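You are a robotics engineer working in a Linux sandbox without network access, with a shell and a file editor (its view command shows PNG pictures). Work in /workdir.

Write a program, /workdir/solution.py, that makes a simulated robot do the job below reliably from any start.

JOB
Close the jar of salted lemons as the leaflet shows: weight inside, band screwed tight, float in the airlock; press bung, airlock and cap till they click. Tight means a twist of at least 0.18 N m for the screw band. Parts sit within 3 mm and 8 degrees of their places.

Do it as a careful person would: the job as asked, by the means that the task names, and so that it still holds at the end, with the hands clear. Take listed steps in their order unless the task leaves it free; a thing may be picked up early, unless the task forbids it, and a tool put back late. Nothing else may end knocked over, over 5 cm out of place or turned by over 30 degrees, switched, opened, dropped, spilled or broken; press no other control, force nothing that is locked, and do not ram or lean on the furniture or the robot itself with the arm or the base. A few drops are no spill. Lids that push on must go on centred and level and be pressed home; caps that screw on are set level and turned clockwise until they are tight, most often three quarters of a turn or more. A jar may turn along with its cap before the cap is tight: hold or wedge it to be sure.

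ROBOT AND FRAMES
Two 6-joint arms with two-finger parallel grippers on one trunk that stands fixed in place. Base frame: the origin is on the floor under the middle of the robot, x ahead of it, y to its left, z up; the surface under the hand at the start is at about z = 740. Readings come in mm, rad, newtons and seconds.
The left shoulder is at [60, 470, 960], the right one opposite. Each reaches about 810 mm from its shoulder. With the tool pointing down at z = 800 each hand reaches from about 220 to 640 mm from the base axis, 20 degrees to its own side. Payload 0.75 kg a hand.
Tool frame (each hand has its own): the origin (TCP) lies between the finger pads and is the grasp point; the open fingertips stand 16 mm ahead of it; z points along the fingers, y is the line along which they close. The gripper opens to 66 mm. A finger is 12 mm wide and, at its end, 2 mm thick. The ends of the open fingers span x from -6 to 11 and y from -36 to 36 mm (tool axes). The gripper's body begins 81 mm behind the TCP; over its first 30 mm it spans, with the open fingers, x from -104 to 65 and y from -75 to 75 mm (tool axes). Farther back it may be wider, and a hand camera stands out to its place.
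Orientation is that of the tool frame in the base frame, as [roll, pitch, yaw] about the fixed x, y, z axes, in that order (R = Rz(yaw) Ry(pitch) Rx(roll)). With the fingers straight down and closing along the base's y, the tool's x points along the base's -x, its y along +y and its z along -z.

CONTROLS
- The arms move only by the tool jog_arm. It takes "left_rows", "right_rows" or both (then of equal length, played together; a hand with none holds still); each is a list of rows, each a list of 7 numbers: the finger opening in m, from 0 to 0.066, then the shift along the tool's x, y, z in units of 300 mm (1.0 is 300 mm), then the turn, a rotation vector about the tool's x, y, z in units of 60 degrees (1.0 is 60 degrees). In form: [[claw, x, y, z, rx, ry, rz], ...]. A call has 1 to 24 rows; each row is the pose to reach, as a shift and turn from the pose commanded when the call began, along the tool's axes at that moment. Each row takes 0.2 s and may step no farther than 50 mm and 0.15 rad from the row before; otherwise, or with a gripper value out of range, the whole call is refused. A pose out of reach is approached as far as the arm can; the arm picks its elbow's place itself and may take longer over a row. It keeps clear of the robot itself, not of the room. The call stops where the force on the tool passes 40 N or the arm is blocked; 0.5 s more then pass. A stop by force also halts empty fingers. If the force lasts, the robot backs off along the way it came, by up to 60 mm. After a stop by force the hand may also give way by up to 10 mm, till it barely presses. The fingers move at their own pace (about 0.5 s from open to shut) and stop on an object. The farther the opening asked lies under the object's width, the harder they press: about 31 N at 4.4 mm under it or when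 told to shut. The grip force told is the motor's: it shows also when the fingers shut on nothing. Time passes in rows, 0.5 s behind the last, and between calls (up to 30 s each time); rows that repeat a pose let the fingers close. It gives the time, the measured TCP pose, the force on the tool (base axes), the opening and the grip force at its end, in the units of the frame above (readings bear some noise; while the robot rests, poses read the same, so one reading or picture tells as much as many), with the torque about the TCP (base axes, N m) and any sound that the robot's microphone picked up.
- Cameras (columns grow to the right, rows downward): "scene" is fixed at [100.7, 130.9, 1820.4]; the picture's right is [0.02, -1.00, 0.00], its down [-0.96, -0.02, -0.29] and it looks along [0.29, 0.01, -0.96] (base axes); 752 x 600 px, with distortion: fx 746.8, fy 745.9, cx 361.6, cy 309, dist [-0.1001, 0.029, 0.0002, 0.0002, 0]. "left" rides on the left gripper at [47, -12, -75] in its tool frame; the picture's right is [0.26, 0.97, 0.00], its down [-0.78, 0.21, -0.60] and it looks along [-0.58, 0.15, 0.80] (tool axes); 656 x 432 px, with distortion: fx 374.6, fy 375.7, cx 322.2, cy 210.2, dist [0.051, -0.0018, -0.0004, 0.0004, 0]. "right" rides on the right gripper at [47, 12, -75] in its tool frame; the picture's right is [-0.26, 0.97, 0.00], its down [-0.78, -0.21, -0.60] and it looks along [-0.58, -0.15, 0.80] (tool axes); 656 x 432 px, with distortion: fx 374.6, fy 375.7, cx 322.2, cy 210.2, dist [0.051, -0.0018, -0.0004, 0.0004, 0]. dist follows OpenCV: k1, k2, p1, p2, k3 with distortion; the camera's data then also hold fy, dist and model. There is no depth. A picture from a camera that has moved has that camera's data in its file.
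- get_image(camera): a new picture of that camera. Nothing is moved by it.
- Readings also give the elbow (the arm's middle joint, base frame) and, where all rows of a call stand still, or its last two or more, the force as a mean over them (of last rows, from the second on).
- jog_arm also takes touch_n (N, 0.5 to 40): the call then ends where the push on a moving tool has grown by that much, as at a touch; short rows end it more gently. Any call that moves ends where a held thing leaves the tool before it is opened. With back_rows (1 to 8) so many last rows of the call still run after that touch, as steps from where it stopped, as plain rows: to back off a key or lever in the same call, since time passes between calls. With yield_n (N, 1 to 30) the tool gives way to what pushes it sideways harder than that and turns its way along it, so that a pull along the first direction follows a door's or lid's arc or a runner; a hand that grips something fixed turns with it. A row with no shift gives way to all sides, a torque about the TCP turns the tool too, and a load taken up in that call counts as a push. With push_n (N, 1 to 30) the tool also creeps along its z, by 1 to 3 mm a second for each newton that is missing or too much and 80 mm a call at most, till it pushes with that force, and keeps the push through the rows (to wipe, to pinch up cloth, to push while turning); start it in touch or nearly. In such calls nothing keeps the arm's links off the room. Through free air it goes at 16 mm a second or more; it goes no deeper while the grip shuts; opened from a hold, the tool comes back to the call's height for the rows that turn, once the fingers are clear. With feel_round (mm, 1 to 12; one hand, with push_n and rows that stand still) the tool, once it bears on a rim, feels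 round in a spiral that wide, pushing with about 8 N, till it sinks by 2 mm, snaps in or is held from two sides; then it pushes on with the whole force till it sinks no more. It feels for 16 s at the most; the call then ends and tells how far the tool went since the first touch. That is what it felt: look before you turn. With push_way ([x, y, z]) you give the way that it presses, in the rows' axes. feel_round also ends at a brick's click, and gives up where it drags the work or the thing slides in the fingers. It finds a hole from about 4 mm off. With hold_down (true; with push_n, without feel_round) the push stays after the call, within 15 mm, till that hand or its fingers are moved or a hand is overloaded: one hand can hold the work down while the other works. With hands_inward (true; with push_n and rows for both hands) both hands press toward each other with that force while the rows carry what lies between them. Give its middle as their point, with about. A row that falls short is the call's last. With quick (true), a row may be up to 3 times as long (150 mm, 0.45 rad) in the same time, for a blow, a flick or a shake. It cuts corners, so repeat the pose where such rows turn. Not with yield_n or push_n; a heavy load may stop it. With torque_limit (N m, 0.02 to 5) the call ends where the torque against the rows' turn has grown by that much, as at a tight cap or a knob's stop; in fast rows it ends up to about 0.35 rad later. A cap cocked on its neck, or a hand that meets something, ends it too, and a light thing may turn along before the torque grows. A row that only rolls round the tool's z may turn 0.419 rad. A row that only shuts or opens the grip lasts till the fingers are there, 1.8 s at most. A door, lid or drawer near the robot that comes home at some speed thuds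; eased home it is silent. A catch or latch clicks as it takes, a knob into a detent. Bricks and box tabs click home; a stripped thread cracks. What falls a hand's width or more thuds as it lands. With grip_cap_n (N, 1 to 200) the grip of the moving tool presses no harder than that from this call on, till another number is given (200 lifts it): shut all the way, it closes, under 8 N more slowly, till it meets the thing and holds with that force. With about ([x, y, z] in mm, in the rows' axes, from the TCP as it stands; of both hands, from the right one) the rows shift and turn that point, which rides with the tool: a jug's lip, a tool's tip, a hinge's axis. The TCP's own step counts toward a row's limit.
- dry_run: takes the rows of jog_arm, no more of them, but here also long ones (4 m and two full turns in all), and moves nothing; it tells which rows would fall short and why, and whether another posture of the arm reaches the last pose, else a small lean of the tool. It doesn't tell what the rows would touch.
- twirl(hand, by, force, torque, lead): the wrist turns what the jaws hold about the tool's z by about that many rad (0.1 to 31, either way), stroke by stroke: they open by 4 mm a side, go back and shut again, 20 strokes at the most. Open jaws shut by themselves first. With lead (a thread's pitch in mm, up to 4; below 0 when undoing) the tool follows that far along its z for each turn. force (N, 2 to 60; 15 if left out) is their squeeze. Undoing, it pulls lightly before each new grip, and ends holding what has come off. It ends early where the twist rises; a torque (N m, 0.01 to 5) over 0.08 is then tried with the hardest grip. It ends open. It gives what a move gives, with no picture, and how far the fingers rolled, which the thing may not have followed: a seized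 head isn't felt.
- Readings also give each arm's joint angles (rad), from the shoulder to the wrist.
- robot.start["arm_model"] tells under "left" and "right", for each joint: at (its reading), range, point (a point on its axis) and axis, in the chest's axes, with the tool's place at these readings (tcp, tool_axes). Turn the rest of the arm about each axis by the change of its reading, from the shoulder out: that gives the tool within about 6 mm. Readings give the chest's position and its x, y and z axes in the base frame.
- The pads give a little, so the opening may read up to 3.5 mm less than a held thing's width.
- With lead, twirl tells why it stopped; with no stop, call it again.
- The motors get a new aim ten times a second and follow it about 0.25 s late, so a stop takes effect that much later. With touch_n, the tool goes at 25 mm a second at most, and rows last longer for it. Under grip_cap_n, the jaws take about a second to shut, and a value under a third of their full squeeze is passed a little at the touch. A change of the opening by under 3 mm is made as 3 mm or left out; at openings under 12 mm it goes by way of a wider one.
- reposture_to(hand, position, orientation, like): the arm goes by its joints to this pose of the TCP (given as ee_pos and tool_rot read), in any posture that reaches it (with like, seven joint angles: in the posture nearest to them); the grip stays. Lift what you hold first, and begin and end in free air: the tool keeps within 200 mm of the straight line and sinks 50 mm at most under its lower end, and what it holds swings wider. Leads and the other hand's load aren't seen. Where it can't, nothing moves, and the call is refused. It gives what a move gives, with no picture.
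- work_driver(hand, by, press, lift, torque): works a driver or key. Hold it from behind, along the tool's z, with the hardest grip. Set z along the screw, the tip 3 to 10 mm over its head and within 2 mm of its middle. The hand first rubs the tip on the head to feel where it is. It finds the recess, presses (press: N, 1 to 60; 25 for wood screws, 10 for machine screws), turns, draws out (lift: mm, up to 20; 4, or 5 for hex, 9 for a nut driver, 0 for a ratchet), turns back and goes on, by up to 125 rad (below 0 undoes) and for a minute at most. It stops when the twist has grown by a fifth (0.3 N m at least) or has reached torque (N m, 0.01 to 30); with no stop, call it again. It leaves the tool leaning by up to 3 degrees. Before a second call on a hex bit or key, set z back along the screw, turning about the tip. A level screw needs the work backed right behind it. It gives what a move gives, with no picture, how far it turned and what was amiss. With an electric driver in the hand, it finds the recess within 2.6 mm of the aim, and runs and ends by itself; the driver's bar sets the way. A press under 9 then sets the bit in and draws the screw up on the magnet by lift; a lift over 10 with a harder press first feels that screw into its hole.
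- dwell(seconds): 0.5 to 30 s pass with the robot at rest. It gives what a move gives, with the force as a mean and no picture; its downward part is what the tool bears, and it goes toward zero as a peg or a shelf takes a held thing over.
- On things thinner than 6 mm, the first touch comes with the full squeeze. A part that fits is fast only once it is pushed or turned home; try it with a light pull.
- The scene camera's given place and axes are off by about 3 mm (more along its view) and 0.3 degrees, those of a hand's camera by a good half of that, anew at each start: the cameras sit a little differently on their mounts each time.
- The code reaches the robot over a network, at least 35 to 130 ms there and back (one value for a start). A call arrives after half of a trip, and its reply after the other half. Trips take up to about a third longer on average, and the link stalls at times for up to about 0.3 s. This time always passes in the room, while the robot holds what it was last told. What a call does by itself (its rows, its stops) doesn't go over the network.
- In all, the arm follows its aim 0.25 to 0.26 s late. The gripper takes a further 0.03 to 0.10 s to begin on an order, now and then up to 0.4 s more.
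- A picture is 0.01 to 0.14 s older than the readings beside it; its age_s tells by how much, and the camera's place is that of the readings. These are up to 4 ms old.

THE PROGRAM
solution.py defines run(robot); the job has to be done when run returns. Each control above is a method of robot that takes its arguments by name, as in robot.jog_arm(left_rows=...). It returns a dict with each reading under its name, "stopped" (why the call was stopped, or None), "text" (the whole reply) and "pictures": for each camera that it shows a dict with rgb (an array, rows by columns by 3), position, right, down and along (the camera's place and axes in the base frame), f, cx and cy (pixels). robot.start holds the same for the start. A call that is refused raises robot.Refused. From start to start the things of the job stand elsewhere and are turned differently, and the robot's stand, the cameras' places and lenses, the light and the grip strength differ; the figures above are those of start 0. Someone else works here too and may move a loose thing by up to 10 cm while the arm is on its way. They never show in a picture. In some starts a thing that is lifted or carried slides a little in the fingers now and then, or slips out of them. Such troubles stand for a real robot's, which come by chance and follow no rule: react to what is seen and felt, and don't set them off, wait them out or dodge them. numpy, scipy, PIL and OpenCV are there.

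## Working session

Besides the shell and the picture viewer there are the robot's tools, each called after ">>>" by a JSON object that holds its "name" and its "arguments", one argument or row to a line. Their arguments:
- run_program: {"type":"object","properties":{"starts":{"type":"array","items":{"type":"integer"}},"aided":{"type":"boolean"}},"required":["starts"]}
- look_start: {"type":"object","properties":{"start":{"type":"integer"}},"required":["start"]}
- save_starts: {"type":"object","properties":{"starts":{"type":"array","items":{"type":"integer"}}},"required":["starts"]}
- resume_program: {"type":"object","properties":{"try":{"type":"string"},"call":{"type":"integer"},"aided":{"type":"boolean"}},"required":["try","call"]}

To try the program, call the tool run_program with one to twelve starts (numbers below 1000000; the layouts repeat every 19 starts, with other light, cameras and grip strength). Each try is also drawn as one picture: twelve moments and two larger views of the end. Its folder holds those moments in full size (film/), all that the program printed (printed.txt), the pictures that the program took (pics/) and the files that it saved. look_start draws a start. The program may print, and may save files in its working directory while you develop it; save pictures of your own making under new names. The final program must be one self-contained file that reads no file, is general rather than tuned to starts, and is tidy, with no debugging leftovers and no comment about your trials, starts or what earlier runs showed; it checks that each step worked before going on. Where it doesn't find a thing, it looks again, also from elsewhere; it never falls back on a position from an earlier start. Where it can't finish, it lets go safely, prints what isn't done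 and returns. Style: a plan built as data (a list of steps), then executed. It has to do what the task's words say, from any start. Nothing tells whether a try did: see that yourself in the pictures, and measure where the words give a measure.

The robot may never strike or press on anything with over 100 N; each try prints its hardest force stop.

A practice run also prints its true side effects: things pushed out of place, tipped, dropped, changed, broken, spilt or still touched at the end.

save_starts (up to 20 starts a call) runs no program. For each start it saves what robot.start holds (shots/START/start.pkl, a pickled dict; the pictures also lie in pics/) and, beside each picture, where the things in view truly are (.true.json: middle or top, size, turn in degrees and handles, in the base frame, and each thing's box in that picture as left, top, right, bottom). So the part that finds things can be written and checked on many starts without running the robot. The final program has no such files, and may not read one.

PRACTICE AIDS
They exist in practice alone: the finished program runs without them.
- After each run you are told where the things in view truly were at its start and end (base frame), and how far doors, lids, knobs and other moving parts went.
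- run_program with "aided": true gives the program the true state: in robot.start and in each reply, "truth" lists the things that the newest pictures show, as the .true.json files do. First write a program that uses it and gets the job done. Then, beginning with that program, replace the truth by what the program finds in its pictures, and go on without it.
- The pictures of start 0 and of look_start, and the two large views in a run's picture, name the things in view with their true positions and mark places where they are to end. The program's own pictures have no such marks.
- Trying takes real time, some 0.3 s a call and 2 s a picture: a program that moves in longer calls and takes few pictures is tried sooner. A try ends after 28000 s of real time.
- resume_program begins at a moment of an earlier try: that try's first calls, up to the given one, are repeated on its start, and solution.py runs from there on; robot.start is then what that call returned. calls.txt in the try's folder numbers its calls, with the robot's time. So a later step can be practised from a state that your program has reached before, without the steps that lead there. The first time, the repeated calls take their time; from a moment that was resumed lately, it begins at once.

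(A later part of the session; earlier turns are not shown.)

>>> {"name": "run_program", "arguments": {
  "starts": [38],
  "aided": true
}}

```text
start 38: the program ran to its end; ended at 385 s after 301 calls; force stops 1, the hardest at 40 N; side effects: fj bung is still touched; picture: runs/030_start38/film.png
truly, at the start (base frame, mm): lemon jar middle [362.0, 116.0, 807.0], turned 114.0 degrees; brown weight middle [334.0, 221.0, 751.0], turned -61.0 degrees; white jar lid middle [593.0, -178.0, 750.0], turned -172.0 degrees; orange float middle [489.0, -132.0, 756.0], turned -92.0 degrees; screw band middle [405.0, -97.0, 749.0], turned -29.0 degrees; red bung middle [519.0, 441.0, 750.0], turned -35.0 degrees; airlock cup middle [471.0, 446.0, 756.0], turned 145.0 degrees; green airlock cap middle [318.0, -52.0, 746.0], turned -94.0 degrees; airlock drainer middle [480.0, 330.0, 754.0], turned -90.0 degrees; leaflet middle [633.0, 134.0, 873.0], turned -91.0 degrees
truly, at the end (base frame, mm): lemon jar middle [361.0, 116.0, 807.0], turned 113.0 degrees; brown weight middle [361.0, 115.0, 855.0], turned -79.0 degrees; white jar lid middle [362.0, 116.0, 879.0], turned -118.0 degrees; orange float middle [489.0, -132.0, 756.0], turned -92.0 degrees; screw band middle [361.0, 116.0, 872.0], turned 170.0 degrees; red bung middle [402.0, -15.0, 808.0], turned 161.0 degrees; airlock cup middle [471.0, 446.0, 756.0], turned 145.0 degrees; green airlock cap middle [318.0, -52.0, 746.0], turned -94.0 degrees; leaflet middle [633.0, 134.0, 873.0], turned -91.0 degrees; airlock drainer middle [480.0, 330.0, 754.0], turned -90.0 degrees; green pizza box lid flap middle [280.0, -645.0, 741.0], turned to 0.0 degrees (shut 90.0, open 0.0); green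 pizza box lid middle [280.0, -742.0, 741.0], turned to 0.0 degrees (shut 90.0, open 0.0); green pizza box right lid wing middle [372.0, -739.0, 741.0], turned to 0.0 degrees (shut 90.0, open 0.0)
truly, parts that move: green pizza box lid flap turns from 90 (shut) to 0 (open) degrees: 0 at the start, 0 to 0 on the way, 0 at the end; green pizza box lid turns from 90 (shut) to 0 (open) degrees: 0 at the start, 0 to 0 on the way, 0 at the end; green pizza box left lid wing turns from 90 (shut) to 0 (open) degrees: 0 at the start, 0 to 0 on the way, 0 at the end; green pizza box right lid wing turns from 90 (shut) to 0 (open) degrees: 0 at the start, 0 to 0 on the way, 0 at the end
#61 place the lid: the lid isn't where it was
#225 place the bung: stopped (left hand): the held thing left the tool; the commanded pose is now the measured one
#259 place the bung: the arm doesn't reach there
#265 place the bung: the arm doesn't reach there
#271 place the bung: the arm doesn't reach there
#277 place the bung: the arm doesn't reach there
#283 place the bung: the arm doesn't reach there
#289 place the bung: the arm doesn't reach there
#295 place the bung: the arm doesn't reach there
#295 Giving up: the arm doesn't reach there
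#301 Giving up: stopped in row 7 (left hand): the force on the tool passed its limit at 40 N (the readings are from after the stop); the commanded pose is now the measured one
#301 Not done: place the bung
#301 Not done: press the bung
#301 Not done: place the airlock cup
#301 Not done: press the airlock cup
#301 Not done: place the float
#301 Not done: place the cap
#301 Not done: press the cap
```

```bash
cd /workdir && awk '/STEP place bung/{c++} c>=1' runs/030_start38/trace.txt | cut -c1-150 | head -64; tail -14 runs/030_start38/trace.txt | cut -c1-150
```

```text
#208 STEP place bung
#208  take bung left c0.0 w23 lean 0 head 0 open 39 q[0.1 0.7 1.6 0.  0.9 0.1]
#212   travel left gap 17 [0.1 0.6 1.6 0.  0.9 0.1]
#213     move z31.5 off [-1.4  0.2 -1.2] F [0.2 0.5 4.5]
#214   see bung q0.75 sh1.00 d [ 1.7 -0.7  0.3] tilt [ 0.2 -0.1  0. ] rng 121
#215     move z27.5 off [0.8 0.5 0.6] F [1.9 0.6 4.8]
#216   see bung q0.76 sh1.00 d [-0.1 -0.3  0.1] tilt [ 0.1 -0.   0. ] rng 118
#217     move z24.5 off [-0.5  0.6  0. ] F [ 2.8 -0.2  3.6]
#218     move z15.5 off [-0.3  0.  -0.5] F [2.4 0.1 5.4]
#219     move z11.5 off [ 0.8  0.5 -0. ] F [-10.7   0.8   4.8]
#220   grip width 18.3
#221     move z46.4 off [ 0.   0.  -1.1] F [ 0.   0.8 -8.7]
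#222   see bung q0.71 sh0.76 d [-0.5  0.   3.5] tilt [0.2 0.7 0. ] rng 106
#222  put bung left c0.0 w23 lean 0 head 310 open 39 q[0.9 0.4 1.5 0.  1.2 0. ]
#225 EVENT reposture_to stopped (left hand): the held thing left the tool ['heard: thud', 'stopped (left hand): the held thing left the tool; the comm
#225 !! place the bung: stopped (left hand): the held thing left the tool; the commanded pose is now the measured one
#226 TRUE-MOVE red bung [275.0, 7.0, 754.0] -> [270.0, 16.0, 750.0]
#227     move z265.1 off [-0.8  0.9  4.1] F [-8.7 13.3 -7.2]
#227 STEP place bung
#227 SEEK bung
#228   travel left gap 123 [ 0.1 -0.5  2.1  0.   1.5 -0.1]
#230   travel right gap 41 [ 1.1  0.6  1.3  0.   1.3 -0.4]
#232   travel right gap 41 [ 0.1 -0.5  2.1  0.   1.6 -0.1]
#235   travel left gap 48 [1.2 0.5 1.5 0.  1.1 0.4]
#236 FOUND bung [276.9  14.9 749.6   0.    0.    1. ] [270.0, 16.0, 750.0]
#236  take bung left c0.0 w23 lean 0 head 290 open 39 q[ 1.1  0.8  1.4  0.   1.  -0.1]
#239   travel left gap 25 [ 1.1  0.7  1.4  0.   1.1 -0.1]
#240     move z31.3 off [ 0.9 -1.  -0.1] F [ 1.2 -3.2  4.8]
#241   see bung q0.38 sh1.00 d [-3.4  1.9  7.7] tilt [15.3 -3.1  2.1] rng 130
#242     move z27.3 off [-1.1  1.7 -3.4] F [-2.9  4.9  3.5]
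#243   see bung q0.33 sh1.00 d [-3.7  1.7  7.9] tilt [15.8 -6.5  2.8] rng 125
#244     move z24.3 off [ 0.4  0.2 -0.9] F [ 3.1 -5.5 -7.1]
#245     move z15.3 off [0.7 1.4 0.2] F [-2.5  5.4  2.8]
#246     move z11.3 off [ 0.5 -0.2  0.3] F [-3.   7.9  5.2]
#247   grip width 19.9
#248     move z46.0 off [-1.5 -0.6 -0.5] F [ 0.4 -0.3 -8.2]
#249   see bung q0.28 sh0.72 d [-3.4  0.3  5. ] tilt [20.2  0.7  3.6] rng 110
#249  put bung left c0.0 w23 lean 0 head 310 open 39 q[0.9 0.4 1.5 0.  1.2 0. ]
#252   travel left gap 23 [0.9 0.7 0.9 0.  1.9 0. ]
#253     move z194.9 off [-0.1  0.  -2.4] F [ 4.3 -4.5  4.3]
#254   see band q0.53 sh0.64 d [-0.1  0.4 -1.6] tilt [ 1.6 -0.2  0.6] rng 162
#255     move z188.4 off [-0.2  0.5 -0.9] F [ 3.9 -5.5  3.5]
#256   see band q0.53 sh0.63 d [ 0.2  0.1 -0.5] tilt [1.8 0.  0.7] rng 158
#257     move z185.9 off [-0.5  0.2  0.6] F [ 0.9 -1.7  4.3]
#258     move z173.9 off [-0.3 -0.3  0.9] F [ 1.9 -3.1  4.4]
#259   see band q0.56 sh0.66 d [-0.1 -0.  -0.3] tilt [2.4 0.4 1. ] rng 145
#259   see bung q0.32 sh0.78 d [-2.8 -2.4  1.1] tilt [10.3 -2.1  5.1] rng 112
#259 !! place the bung: the arm doesn't reach there
#260     move z244.6 off [0.4 1.6 1.5] F [-15.3  18.3  -7.2]
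#260 STEP place bung
#260  put bung left c0.0 w23 lean 0 head 310 open 39 q[0.9 0.4 1.5 0.  1.2 0. ]
#261   travel left gap 35 [0.9 0.6 1.1 0.  2.  0. ]
#262     move z196.1 off [-0.3  0.1  0.3] F [-1.8  3.8  2.6]
#263   see band q0.69 sh0.74 d [ 0.3  0.1 -0.4] tilt [-0.1 -0.4 -0. ] rng 172
#263   see lid q0.84 sh0.34 d [ 0.3  0.1 -0.5] tilt [ 0.2 -0.   0.1] rng 165
#264     move z193.0 off [-0.7  0.9 -1.3] F [ 4.  -5.   3.1]
#265   see band q0.68 sh0.74 d [ 0.4 -0.2 -0.1] tilt [-0.2 -0.5 -0.1] rng 168
#265   see lid q0.83 sh0.35 d [ 0.2  0.  -0.2] tilt [0.1 0.1 0.1] rng 161
#265 !! place the bung: the arm doesn't reach there
#266     move z261.5 off [ 0.3 -0.4  0. ] F [ 12.2 -14.1   1.5]
#266 STEP place bung
#266  put bung left c0.0 w23 lean 0 head 310 open 39 q[0.9 0.4 1.5 0.  1.2 0. ]
#267   travel left gap 35 [0.9 0.6 1.1 0.  2.  0. ]
#268     move z196.6 off [ 0.1 -0.1 -0.8] F [ 4.1 -5.1  4.3]
#296     move z265.4 off [-0.6  0.4 -1.2] F [ 12.3 -13.4   0.3]
#296 SET-DOWN bung
#299   travel left gap 20 [0.8 0.8 1.3 0.7 0.9 1.6]
#300   see bung q0.31 sh0.72 d [ 0.3  2.2 -1. ] tilt [-0.2  2.3 -0.1] rng 111
#301 EVENT jog_arm stopped in row 7 (left hand): the force on the tool passed its limit at 40 N (the readings are from after the stop) []
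#301 !! Giving up: stopped in row 7 (left hand): the force on the tool passed its limit at 40 N (the readings are from after the stop); the commanded 
#301 !! Not done: place the bung
#301 !! Not done: press the bung
#301 !! Not done: place the airlock cup
#301 !! Not done: press the airlock cup
#301 !! Not done: place the float
#301 !! Not done: place the cap
#301 !! Not done: press the cap
#301 END cpu 57
```

```bash
cd /workdir/dev && python t9.py r030 222 241 243 249 259ung 300
```

```text
(no output)
```

View /workdir/tmp/v.png

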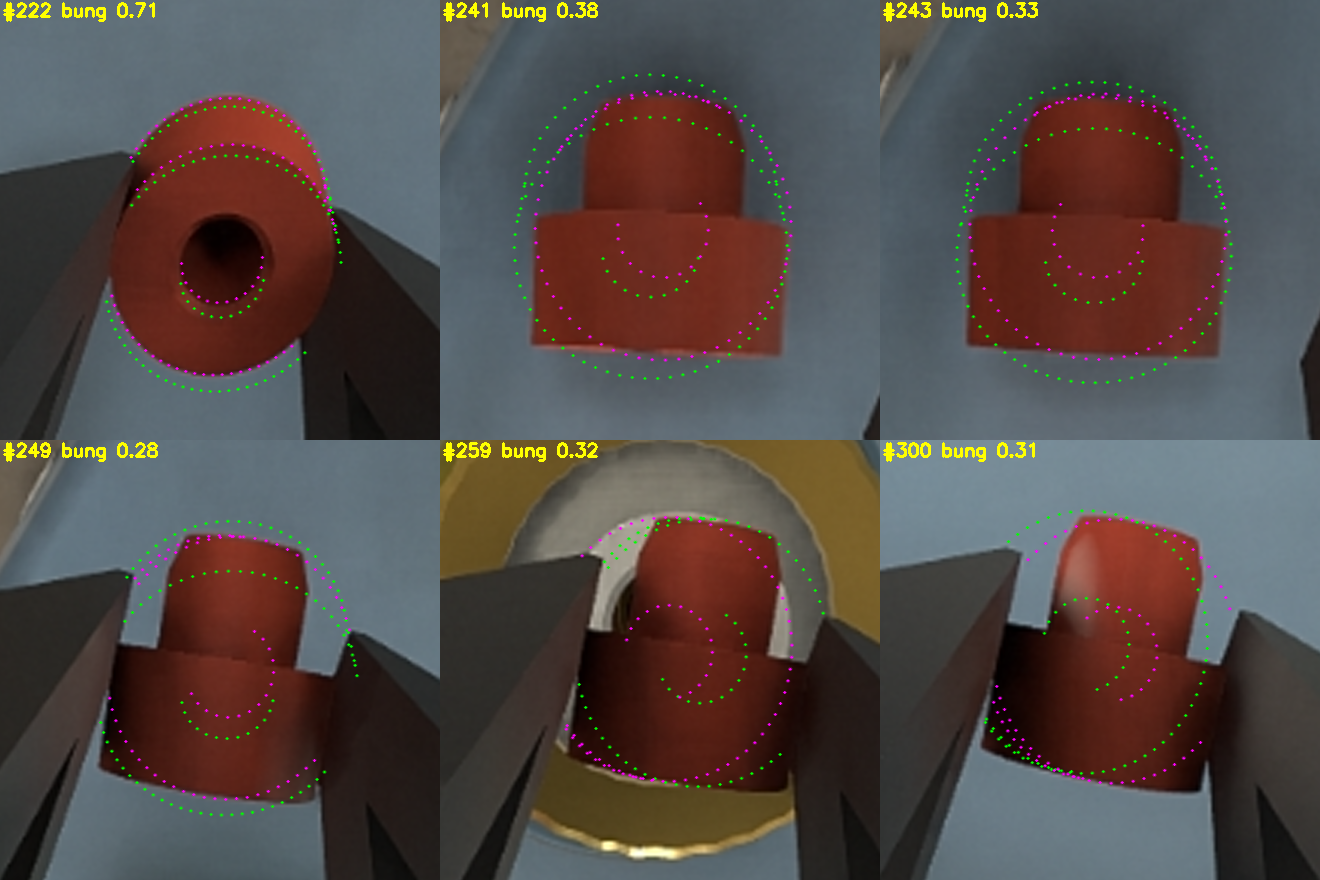

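>>> {"name": "run_program", "arguments": {
  "starts": [41,42,43,44],
  "aided": true
}}

```text
start 41: the program ran to its end; ended at 481 s after 379 calls; force stops 0; side effects: none; picture: runs/031_start41/film.png
truly, at the start (base frame, mm): lemon jar middle [368.0, 1.0, 807.0], turned 124.0 degrees; brown weight middle [421.0, 395.0, 751.0], turned 25.0 degrees; white jar lid middle [484.0, 59.0, 750.0], turned 43.0 degrees; orange float middle [344.0, 103.0, 756.0], turned -117.0 degrees; screw band middle [600.0, -219.0, 749.0], turned 96.0 degrees; red bung middle [351.0, 321.0, 750.0], turned -52.0 degrees; airlock cup middle [334.0, 207.0, 756.0], turned 1.0 degrees; green airlock cap middle [297.0, -128.0, 746.0], turned 76.0 degrees; airlock drainer middle [480.0, 280.0, 754.0], turned -90.0 degrees; leaflet middle [651.0, 68.0, 873.0], turned -91.0 degrees
truly, at the end (base frame, mm): lemon jar middle [369.0, 4.0, 807.0], turned 131.0 degrees; white jar lid middle [369.0, 4.0, 879.0], turned 60.0 degrees; orange float middle [367.0, 5.0, 926.0], turned -136.0 degrees; screw band middle [369.0, 4.0, 872.0], turned -93.0 degrees; airlock cup middle [369.0, 4.0, 915.0], turned -172.0 degrees; green airlock cap middle [369.0, 4.0, 943.0], turned 96.0 degrees; airlock drainer middle [480.0, 280.0, 754.0], turned -90.0 degrees; green pizza box lid flap middle [280.0, -695.0, 741.0], turned to 0.0 degrees (shut 90.0, open 0.0)
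truly, parts that move: green pizza box lid flap turns from 90 (shut) to 0 (open) degrees: 0 at the start, 0 to 0 on the way, 0 at the end
#101 place the band: the band isn't where it was

start 42: the program ran to its end; ended at 505 s after 379 calls; force stops 0; side effects: none; picture: runs/031_start42/film.png
truly, at the start (base frame, mm): lemon jar middle [379.0, 125.0, 807.0], turned -29.0 degrees; brown weight middle [480.0, -85.0, 751.0], turned -140.0 degrees; white jar lid middle [357.0, -140.0, 750.0], turned -114.0 degrees; orange float middle [497.0, 123.0, 756.0], turned -6.0 degrees; screw band middle [457.0, -208.0, 749.0], turned 135.0 degrees; red bung middle [531.0, 337.0, 750.0], turned -45.0 degrees; airlock cup middle [495.0, 412.0, 756.0], turned -150.0 degrees; green airlock cap middle [562.0, -242.0, 746.0], turned -157.0 degrees; airlock drainer middle [480.0, 280.0, 754.0], turned -90.0 degrees; leaflet middle [661.0, 60.0, 873.0], turned -90.0 degrees
truly, at the end (base frame, mm): lemon jar middle [377.0, 126.0, 807.0], turned -42.0 degrees; white jar lid middle [377.0, 126.0, 879.0], turned -96.0 degrees; orange float middle [377.0, 126.0, 926.0], turned -7.0 degrees; screw band middle [377.0, 126.0, 872.0], turned 43.0 degrees; red bung middle [377.0, 126.0, 889.0], turned -105.0 degrees; airlock cup middle [377.0, 126.0, 915.0], turned 40.0 degrees; green airlock cap middle [562.0, -242.0, 746.0], turned -157.0 degrees; airlock drainer middle [480.0, 280.0, 754.0], turned -90.0 degrees; green pizza box lid flap middle [280.0, -695.0, 741.0], turned to 0.0 degrees (shut 90.0, open 0.0)
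truly, parts that move: green pizza box lid flap turns from 90 (shut) to 0 (open) degrees: 0 at the start, 0 to 0 on the way, 0 at the end
#293 place the float: the float sits askew
#304 place the float: the fingers didn't get the float
#316 place the float: the fingers didn't get the float
#328 place the float: the fingers didn't get the float
#340 place the float: the fingers didn't get the float
#352 place the float: the fingers didn't get the float
#364 place the float: the fingers didn't get the float
#376 place the float: the fingers didn't get the float
#376 Giving up: the fingers didn't get the float
#379 Not done: place the float
#379 Not done: place the cap
#379 Not done: press the cap

start 43: the program ran to its end; ended at 628 s after 493 calls; force stops 0; side effects: none; picture: runs/031_start43/film.png
truly, at the start (base frame, mm): lemon jar middle [455.0, -79.0, 807.0], turned -143.0 degrees; brown weight middle [399.0, 206.0, 751.0], turned 169.0 degrees; white jar lid middle [333.0, -139.0, 750.0], turned -177.0 degrees; orange float middle [359.0, -20.0, 756.0], turned 178.0 degrees; screw band middle [353.0, 68.0, 749.0], turned 179.0 degrees; red bung middle [410.0, 285.0, 750.0], turned 131.0 degrees; airlock cup middle [447.0, 93.0, 756.0], turned -26.0 degrees; green airlock cap middle [488.0, -242.0, 746.0], turned 48.0 degrees; airlock drainer middle [480.0, 230.0, 754.0], turned -90.0 degrees; leaflet middle [638.0, -20.0, 873.0], turned -89.0 degrees
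truly, at the end (base frame, mm): lemon jar middle [455.0, -84.0, 807.0], turned -141.0 degrees; white jar lid middle [454.0, -84.0, 879.0], turned -178.0 degrees; orange float middle [453.0, -86.0, 926.0], turned 178.0 degrees; screw band middle [455.0, -84.0, 872.0], turned -42.0 degrees; red bung middle [454.0, -84.0, 890.0], turned 92.0 degrees; airlock cup middle [454.0, -84.0, 915.0], turned 137.0 degrees; green airlock cap middle [488.0, -242.0, 746.0], turned 48.0 degrees; airlock drainer middle [480.0, 230.0, 754.0], turned -90.0 degrees; green pizza box lid flap middle [280.0, -745.0, 741.0], turned to 0.0 degrees (shut 90.0, open 0.0)
truly, parts that move: green pizza box lid flap turns from 90 (shut) to 0 (open) degrees: 0 at the start, 0 to 0 on the way, 0 at the end
#126 place the band: the band sits askew
#402 place the float: the float sits askew
#413 place the float: the fingers didn't get the float
#426 place the float: the fingers didn't get the float
#438 place the float: the fingers didn't get the float
#453 place the float: the fingers didn't get the float
#466 place the float: the fingers didn't get the float
#478 place the float: the fingers didn't get the float
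#490 place the float: the fingers didn't get the float
#490 Giving up: the fingers didn't get the float
#493 Not done: place the float
#493 Not done: place the cap
#493 Not done: press the cap

start 44: the program ran to its end; ended at 478 s after 400 calls; force stops 0; side effects: none; picture: runs/031_start44/film.png
truly, at the start (base frame, mm): lemon jar middle [438.0, 112.0, 807.0], turned 75.0 degrees; brown weight middle [444.0, 12.0, 751.0], turned 5.0 degrees; white jar lid middle [364.0, -46.0, 750.0], turned 175.0 degrees; orange float middle [516.0, 20.0, 756.0], turned 94.0 degrees; screw band middle [637.0, -230.0, 749.0], turned 110.0 degrees; red bung middle [513.0, 405.0, 750.0], turned 170.0 degrees; airlock cup middle [440.0, -97.0, 756.0], turned 76.0 degrees; green airlock cap middle [478.0, -92.0, 746.0], turned 119.0 degrees; airlock drainer middle [530.0, 280.0, 754.0], turned -90.0 degrees
truly, at the end (base frame, mm): lemon jar middle [438.0, 112.0, 807.0], turned 74.0 degrees; brown weight middle [438.0, 112.0, 855.0], turned -57.0 degrees; white jar lid middle [438.0, 112.0, 879.0], turned -167.0 degrees; orange float middle [403.0, 2.0, 756.0], turned 124.0 degrees; screw band middle [438.0, 112.0, 872.0], turned -21.0 degrees; red bung middle [438.0, 112.0, 890.0], turned 139.0 degrees; airlock cup middle [438.0, 112.0, 915.0], turned 71.0 degrees; green airlock cap middle [479.0, -92.0, 746.0], turned 119.0 degrees; green pizza box lid flap middle [330.0, -695.0, 741.0], turned to 0.0 degrees (shut 90.0, open 0.0); airlock drainer middle [530.0, 280.0, 754.0], turned -90.0 degrees
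truly, parts that move: green pizza box lid flap turns from 90 (shut) to 0 (open) degrees: 0 at the start, 0 to 0 on the way, 0 at the end
#305 place the float: the jar isn't where it was
#317 place the float: the jar isn't where it was
#329 place the float: the jar isn't where it was
#341 place the float: the jar isn't where it was
#353 place the float: the jar isn't where it was
#365 place the float: the jar isn't where it was
#377 place the float: the jar isn't where it was
#389 place the float: the jar isn't where it was
#389 Giving up: the jar isn't where it was
#400 Not done: place the float
#400 Not done: place the cap
#400 Not done: press the cap
```

```bash
cd /workdir && awk '/STEP place float/{c++} c>=1' runs/031_start41/trace.txt | grep -v "travel" | cut -c1-125 | head -90; grep -h SEAT runs/031_start4*/trace.txt | cut -c1-70 | sort -k3,3 -s | awk '{printf "%s; ", $0} NR%2==0{print ""}'
```

```text
#306 STEP place float
#306  take float left c0.0 w18 lean 16 head 320 open 34 q[ 0.9  0.5  1.8 -0.1  0.5  0.4]
#311     move z44.0 off [-1.1 -0.1 -0.8] F [ 1.8 -2.4  5.7]
#312   see float q0.56 sh1.00 d [ 0.8 -0.5 -1.3] tilt [-0.6  0.4  0.2] rng 120
#313     move z40.1 off [ 0.8  0.3 -0.2] F [ 0.8 -2.2  5.2]
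#314   see float q0.56 sh1.00 d [ 0.2  0.1 -0.4] tilt [-0.5  0.3  0.2] rng 117
#315     move z37.1 off [ 0.4 -0.1  0.2] F [ 1.8 -1.4  4.3]
#316     move z29.1 off [ 0.  -0.3  0.5] F [ 1.3 -2.3  5.1]
#317     move z25.1 off [-1.8 -0.5 -0.6] F [-1.   2.   3.3]
#318   grip width 16.5
#319     move z59.6 off [ 1.  -0.8 -0. ] F [ 0.7 -2.6 -8.2]
#320   see float q0.76 sh0.72 d [-1.1 -0.3  1.8] tilt [-4.5  1.5  1.5] rng 108
#320  put float left c0.0 w18 lean 16 head 300 open 34 q[ 1.   0.5  1.1  0.   1.2 -0. ]
#323     move z259.5 off [-0.4 -0.8  0.9] F [ 1.6 -1.7  4.7]
#324   see band q0.64 sh0.58 d [-0.3  0.2  0.3] tilt [-0.1  0.2  0.1] rng 237
#324   see airlock cup q0.45 sh0.28 d [0.1 0.  0.2] tilt [ 0.5  0.1 -0.2] rng 202
#324   see bung q0.53 sh0.21 d [-0.2 -0.  -0. ] tilt [ 0. -0. -0.] rng 222
#325     move z257.4 off [ 0.1 -0.1  0.6] F [-0.2  0.2  4.8]
#326   see band q0.62 sh0.62 d [0.2 0.1 0.3] tilt [-0.3  0.2  0.1] rng 235
#326   see airlock cup q0.42 sh0.25 d [0.2 0.1 0.1] tilt [ 0.4  0.3 -0.1] rng 201
#326   see bung q0.53 sh0.19 d [-0.2  0.1 -0.1] tilt [-0.1  0.   0. ] rng 221
#327     move z251.5 off [0.4 0.2 0.6] F [-10.   14.1  -5.8]
#328     move z239.5 off [ 0.2 -0.1  0.5] F [ 2.  -2.1  5.9]
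#329   see airlock cup q0.47 sh0.60 d [-0.6  0.2  0.7] tilt [ 0.6  0.  -0.2] rng 154
#329   see float q0.80 sh0.72 d [-0.4  0.1  1.3] tilt [-0.7  0.   0.3] rng 109
#330     move z235.5 off [ 0.3 -0.7 -0.8] F [ 11.4 -17.5   2.6]
#334     move z226.5 off [1.2 0.2 1.6] F [ 1.6 -2.   5.4]
#335     move z224.9 off [-0.5 -0.2 -0.3] F [  9.9 -15.2   1.6]
#336     move z211.7 off [-1.6 -0.3  1.5] F [ 1.5 -2.2  6.5]
#337     move z213.2 off [ 0.   0.2 -0.3] F [ 1.4 -1.3  4.9]
#339     move z241.1 off [ 0.3 -0.1 -0.4] F [ 0.9 -2.1 -7.3]
#342   see airlock cup q0.46 sh0.75 d [-0.5  0.   1.2] tilt [ 0.8  0.1 -0.3] rng 157
#342   see float q0.65 sh0.56 d [-2.4 -0.8 -1. ] tilt [-1.9 -1.1  0.8] rng 153
#342 SEAT float height 163.2 aside 1.4 tilt 2.2 [367.0, 5.0, 926.0]
#342   est-truth jar[ 4.  -0.3  0.1] cap[ 5.6 -0.5  0.5] ight[3.8 0.6 0.7] lid[ 3.8 -0.9 -0.9] band[ 3.5 -0.4 -0.8] bung[ 3.7
#342 STEP place cap
#342  take cap right c0.1 w38 lean 16 head 30 open 54 q[ 1.   0.5  2.  -0.2  0.4  0.8]
#347     move z25.0 off [ 0.  -0.4  0.2] F [1.4 1.8 5.3]
#348   see cap q0.61 sh1.00 d [1.2 0.2 1.2] tilt [ 0.3 -0.2 -0.1] rng 117
#349     move z20.9 off [-0.4 -0.3 -1. ] F [1.5 1.8 4.3]
#350   see cap q0.59 sh1.00 d [ 0.2 -0.3  0.4] tilt [ 0.1  0.1 -0. ] rng 113
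#351     move z17.9 off [0.9 2.5 1.2] F [-0.3 -1.5  3.5]
#353     move z7.9 off [-0.8  0.4  0.4] F [1.  2.5 5.3]
#354     move z3.9 off [-1.6 -0.4 -0.9] F [-1.1 -1.9  7.3]
#355   grip width 37.4
#356     move z38.2 off [-1.3  1.7 -0.4] F [-0.5  1.  -8.8]
#357   see cap q0.71 sh0.85 d [ 0.2  0.2 -0. ] tilt [ 0.2 -0.  -0.1] rng 100
#357  put cap right c0.0 w38 lean 16 head 50 open 54 q[1.  0.6 1.1 0.1 1.2 0.1]
#360     move z266.5 off [-0.4 -0.1 -1. ] F [2.4 4.1 5.3]
#361   see band q0.65 sh0.67 d [-0.5 -0.2  0.1] tilt [-0.5 -0.3  0.2] rng 245
#362     move z262.5 off [-0.4 -0.2 -1.8] F [2.3 4.3 5. ]
#363   see band q0.66 sh0.63 d [-0.2  0.1  0.3] tilt [-0.7 -0.2  0.2] rng 242
#364     move z228.9 off [ 0.  -0.7  2.2] F [-10.2 -13.5  -4.2]
#365     move z216.9 off [-0.1 -0.4  0.2] F [-0.7 -1.1  3.7]
#366   see band q0.65 sh0.22 d [-0.9 -0.2 -0.7] tilt [-0.1  0.2  0. ] rng 176
#366   see airlock cup q0.57 sh0.43 d [0.3 0.  1.1] tilt [-0.1  0.   0. ] rng 139
#366   see cap q0.69 sh0.85 d [ 0.1 -0.1 -0.1] tilt [-0.1 -0.1  0. ] rng 100
#367     move z211.8 off [ 0.6 -0.3 -1. ] F [1.6 0.7 5.2]
#368     move z202.8 off [ 0.3  0.  -1.2] F [0.1 1.2 5.2]
#369     move z200.0 off [-0.1  0.   0.9] F [ 8.7 11.  -0.2]
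#370     press 10 dz -1.4 F [0.4 0.9 4.5]
#371 EVENT jog_arm  ['heard: snap']
#371     press 14 dz -1.3 F [ 7.9 12.8 14.7]
#372     move z198.3 off [-0.1  0.6 -0.1] F [ 3.6  3.9 12.7]
#374     move z222.0 off [1.3 1.1 0.7] F [ 6.2  8.5 -3.3]
#377   see cap q0.68 sh1.00 d [ 0.1 -0.3 -0.8] tilt [ 0.4  0.5 -0.1] rng 121
#377 SEAT cap height 195.7 aside 0.5 tilt 0.6 [369.0, 4.0, 943.0]
#377   est-truth jar[ 4.7 -0.1  0.1] ight[4.6 0.8 0.8] lid[ 4.6  0.3 -0.8] band[ 4.3 -0.2 -0.6] bung[ 4.4  0.4 -1.1]  cup[ 4.
#378     move z294.2 off [-0.5 -0.1  2.7] F [-11.8 -17.7  -8.6]
#379 END cpu 50
#306 SEAT airlock cup height 143.2 aside 0.8 tilt 0.8 [369.0, 5.0, 915; #258 SEAT airlock cup height 143.5 aside 0.5 tilt 0.3 [377.0, 126.0, 9; 
#361 SEAT airlock cup height 143.0 aside 0.3 tilt 0.4 [454.0, -84.0, 9; #285 SEAT airlock cup height 143.8 aside 0.9 tilt 0.9 [438.0, 112.0, 9; 
#153 SEAT band height 128.6 aside 0.5 tilt 0.6 [368.0, 1.0, 878.0]; #219 SEAT band height 122.4 aside 0.4 tilt 0.2 [369.0, 4.0, 872.0]; 
#118 SEAT band height 128.6 aside 0.4 tilt 0.3 [379.0, 125.0, 878.0]; #170 SEAT band height 122.2 aside 0.2 tilt 0.0 [377.0, 126.0, 872.0]; 
#169 SEAT band height 128.0 aside 0.2 tilt 0.4 [455.0, -79.0, 878.0]; #246 SEAT band height 122.1 aside 0.6 tilt 1.3 [455.0, -84.0, 872.0]; 
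#128 SEAT band height 128.3 aside 0.4 tilt 0.5 [438.0, 112.0, 878.0]; #182 SEAT band height 122.3 aside 0.2 tilt 0.5 [438.0, 112.0, 872.0]; 
#253 SEAT bung height 140.3 aside 0.4 tilt 0.2 [369.0, 4.0, 891.0]; #271 SEAT bung height 139.1 aside 0.4 tilt 0.3 [369.0, 5.0, 890.0]; 
#205 SEAT bung height 140.1 aside 0.8 tilt 0.1 [378.0, 126.0, 891.0]; #223 SEAT bung height 139.2 aside 0.1 tilt 0.3 [377.0, 126.0, 890.0]; 
#285 SEAT bung height 140.0 aside 0.4 tilt 0.5 [454.0, -84.0, 891.0]; #304 SEAT bung height 138.1 aside 0.5 tilt 1.2 [454.0, -84.0, 890.0]; 
#219 SEAT bung height 139.3 aside 0.8 tilt 0.4 [438.0, 112.0, 891.0]; #243 SEAT bung height 138.2 aside 0.6 tilt 0.5 [438.0, 112.0, 890.0]; 
#377 SEAT cap height 195.7 aside 0.5 tilt 0.6 [369.0, 4.0, 943.0]; #342 SEAT float height 163.2 aside 1.4 tilt 2.2 [367.0, 5.0, 926.0]; 
#95 SEAT lid height 129.0 aside 0.7 tilt 0.6 [368.0, 2.0, 879.0]; #86 SEAT lid height 129.0 aside 0.5 tilt 0.6 [378.0, 124.0, 879.0]; 
#89 SEAT lid height 128.7 aside 0.6 tilt 0.2 [456.0, -79.0, 879.0]; #94 SEAT lid height 127.9 aside 0.8 tilt 0.2 [439.0, 112.0, 879.0]; 
#58 SEAT weight height 105.6 aside 0.9 tilt 0.3 [367.0, 1.0, 855.0]; #54 SEAT weight height 106.3 aside 1.4 tilt 0.7 [380.0, 124.0, 855.0]; 
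#53 SEAT weight height 106.2 aside 1.6 tilt 1.0 [455.0, -80.0, 855.0]; #63 SEAT weight height 107.4 aside 2.7 tilt 2.3 [439.0, 112.0, 855.0]; 
```

View /workdir/runs/031_start41/film.png

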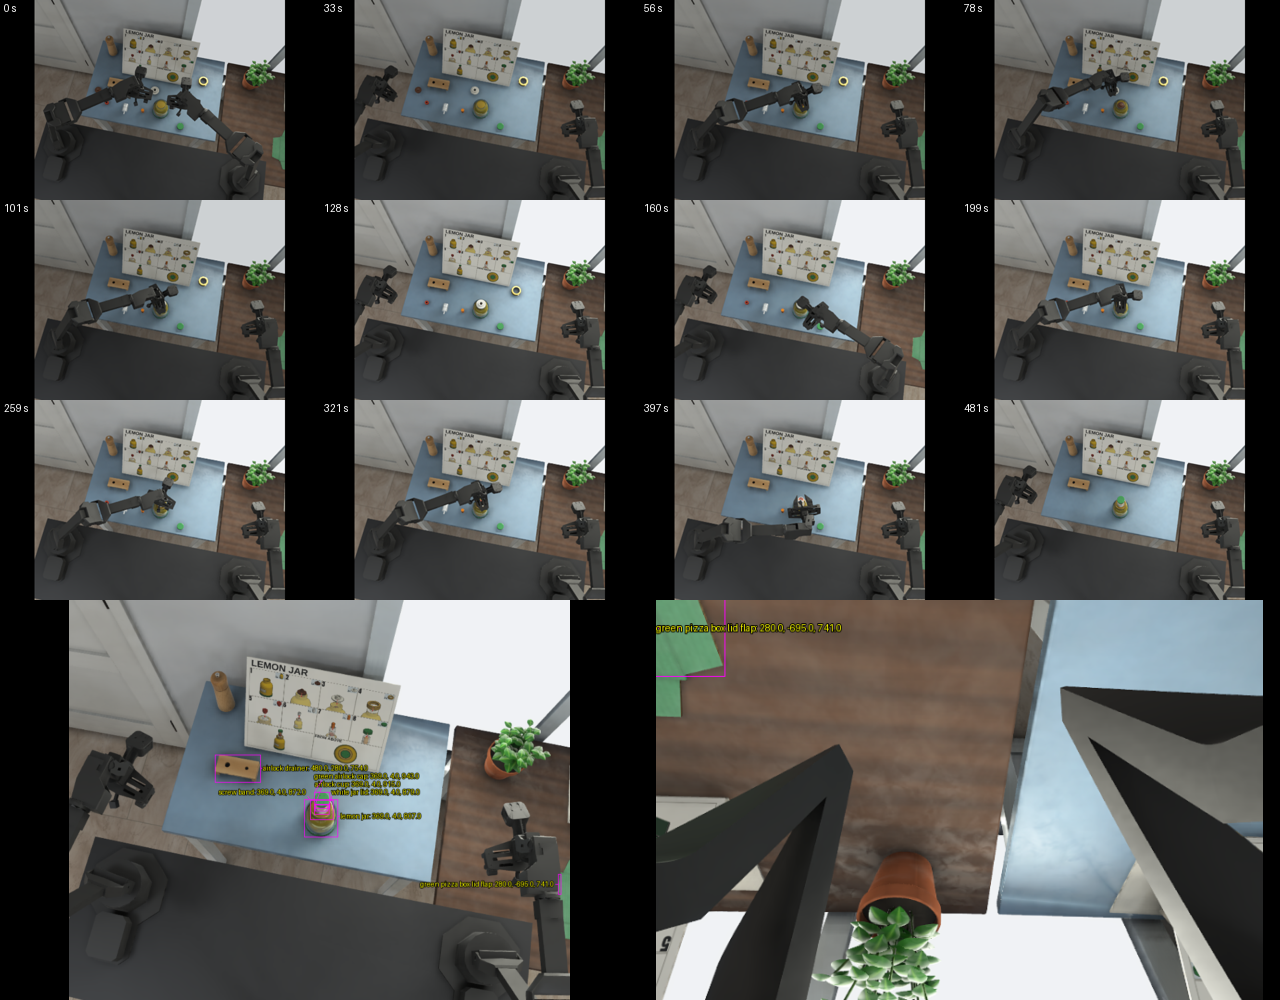

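```bash
cd /workdir && awk '/STEP place float/{c++} c==1' runs/031_start44/trace.txt | cut -c1-125 | tail -7;  awk '/STEP place band/{c++} c==1' runs/031_start43/trace.txt | cut -c1-125 | tail -19; cd dev; python t9.py r031:44 p305 p285 r031:43 p126 126and 126lid r031:42 293oat
```

```text
#305 !! place the float: the jar isn't where it was
#305 SEEK jar
#306   travel right gap 50 [ 0.2 -0.5  2.1 -0.   1.5 -0.1]
#308   travel left gap 219 [ 0.4 -0.   1.8  0.   1.5  0.4]
#310   travel left gap 219 [0.9 0.3 1.3 0.1 1.6 0.9]
#312   travel left gap 209 [ 0.8 -0.   1.8 -0.   1.2 -0.1]
#313 FOUND jar [440.2 112.1 807.    0.   -0.    1. ] [438.0, 112.0, 807.0]
#107   see lid q0.50 sh0.63 d [-0.2 -0.3  0.3] tilt [ 0.2 -0.3 -0.1] rng 209
#108     move z197.7 off [-0.3 -0.1 -1.4] F [1.2 0.5 5.3]
#109   see jar q0.48 sh0.42 d [ 0.   0.2 -0.2] tilt [-0.2 -0.3  0.1] rng 258
#109   see lid q0.45 sh0.54 d [-0.2 -0.2  0.5] tilt [ 0.4  0.4 -0.1] rng 207
#110     move z161.0 off [-0.   0.4  0.5] F [-11.1 -10.2  -0.8]
#111     move z149.0 off [-0.6  0.3  2.1] F [0.1 1.6 4.5]
#112   see lid q0.35 sh0.67 d [0.2 0.  0.4] tilt [-0.4  0.2  0.1] rng 112
#112   see band q0.52 sh0.99 d [ 0.1 -0.1 -0.2] tilt [-0.1  0.1  0. ] rng 98
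#113     move z143.8 off [-1.   0.7 -2. ] F [-2.2 -1.8  5.7]
#119     move z134.8 off [0.6 0.9 5.3] F [ 3.3  4.7 12. ]
#120     move z131.8 off [1.2 1.8 3. ] F [-3.9 -2.5  8.8]
#121     move z132.3 off [1.2 1.7 2.4] F [ 7.5  7.9 12.1]
#122     move z134.8 off [ 0.1 -0.1 -0. ] F [0.5 1.5 9. ]
#124     move z158.8 off [ 2.2 -0.8 -0.4] F [ 2.5  3.  -6.8]
#125   travel right gap 25 [0.8 0.4 1.4 0.  1.1 0.2]
#126   see lid q0.76 sh0.42 d [ 0.8  1.3 -3.2] tilt [-0.2  0.2  0.1] rng 162
#126   see band q0.57 sh1.00 d [-2.5 -0.  -2.5] tilt [-8.2  1.   3.1] rng 163
#126 !! place the band: the band sits askew
#127     move z260.8 off [1.9 0.  0.9] F [ 1.8  1.3 -6.5]Traceback (most recent call last):
  File "/workdir/dev/t9.py", line 23, in <module>
    im=np.array(Image.open(P[int(arg[1:])])); out.append(cv2.resize(im,(S,int(S*im.shape[0]/im.shape[1])),interpolation=cv2.INTER_AREA)); continue
                           ~^^^^^^^^^^^^^^
KeyError: 285
```

View /workdir/tmp/v.png

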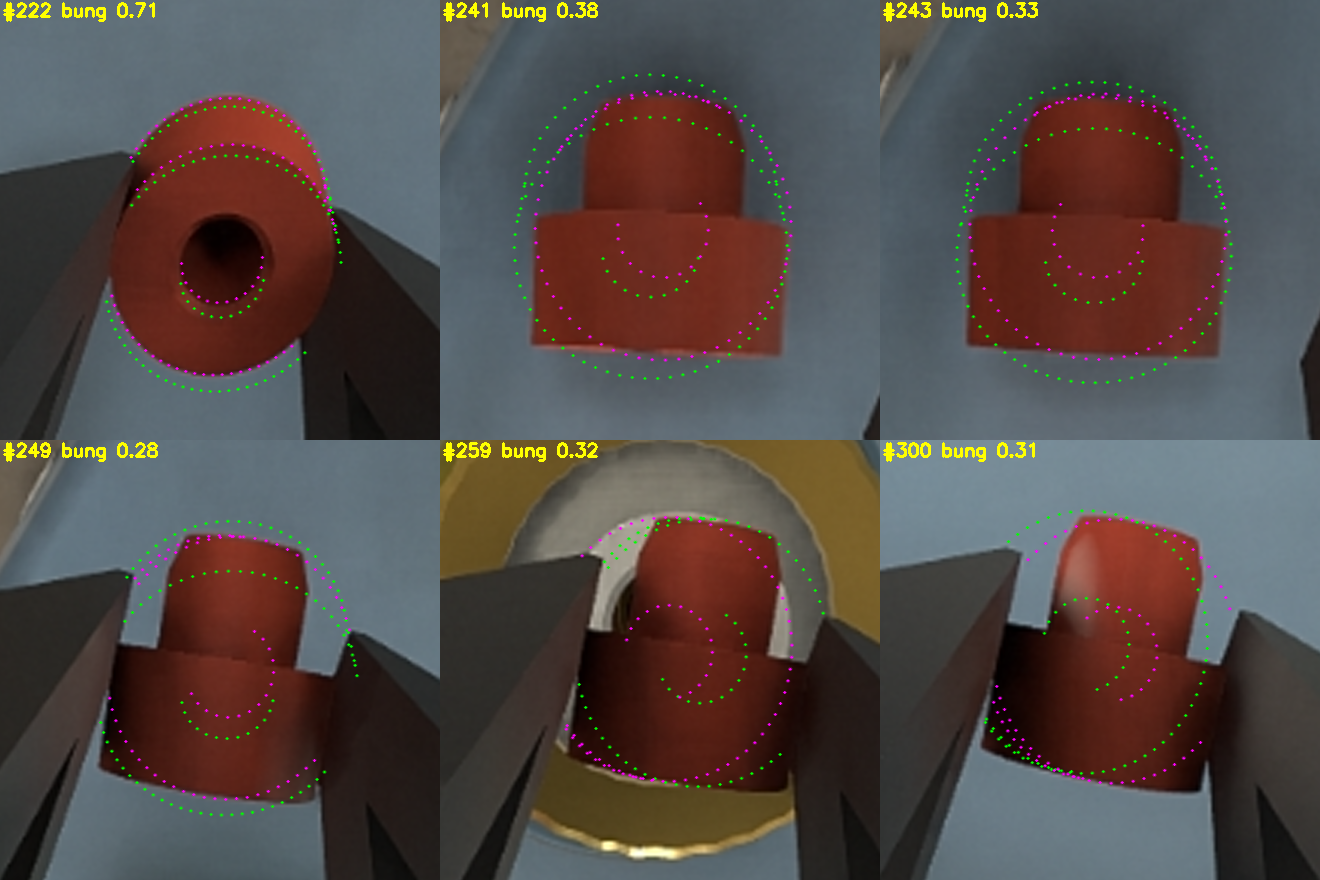

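```bash
cd /workdir && awk '/STEP place float/{c++} c==1' runs/031_start44/trace.txt | cut -c1-125 | tail -14 | head -7;  cd dev; rm ../tmp/v.png; python t9.py r031:44 p305 r031:43 112lid 126and r031:42 293oat
```

```text
#297     move z27.5 off [1.2 0.9 0.5] F [-12.  -12.2   7.2]
#298   grip width 16.9
#299     move z63.0 off [-0.9  0.5 -2.6] F [10.8  8.3 -9.1]
#300   see float q0.66 sh0.83 d [ 0.7 -0.2  0.6] tilt [-3.5 -0.8  4.3] rng 102
#300  put float right c0.2 w18 lean 48 head 60 open 34 q[ 1.   0.7  1.   0.1  0.6 -0.1]
#303   travel right gap 23 [ 1.   0.6  1.   0.1  0.6 -0.1]
#304     move z267.0 off [ 0.3 -0.2 -0.7] F [-3.7 -4.5  2.5]
```

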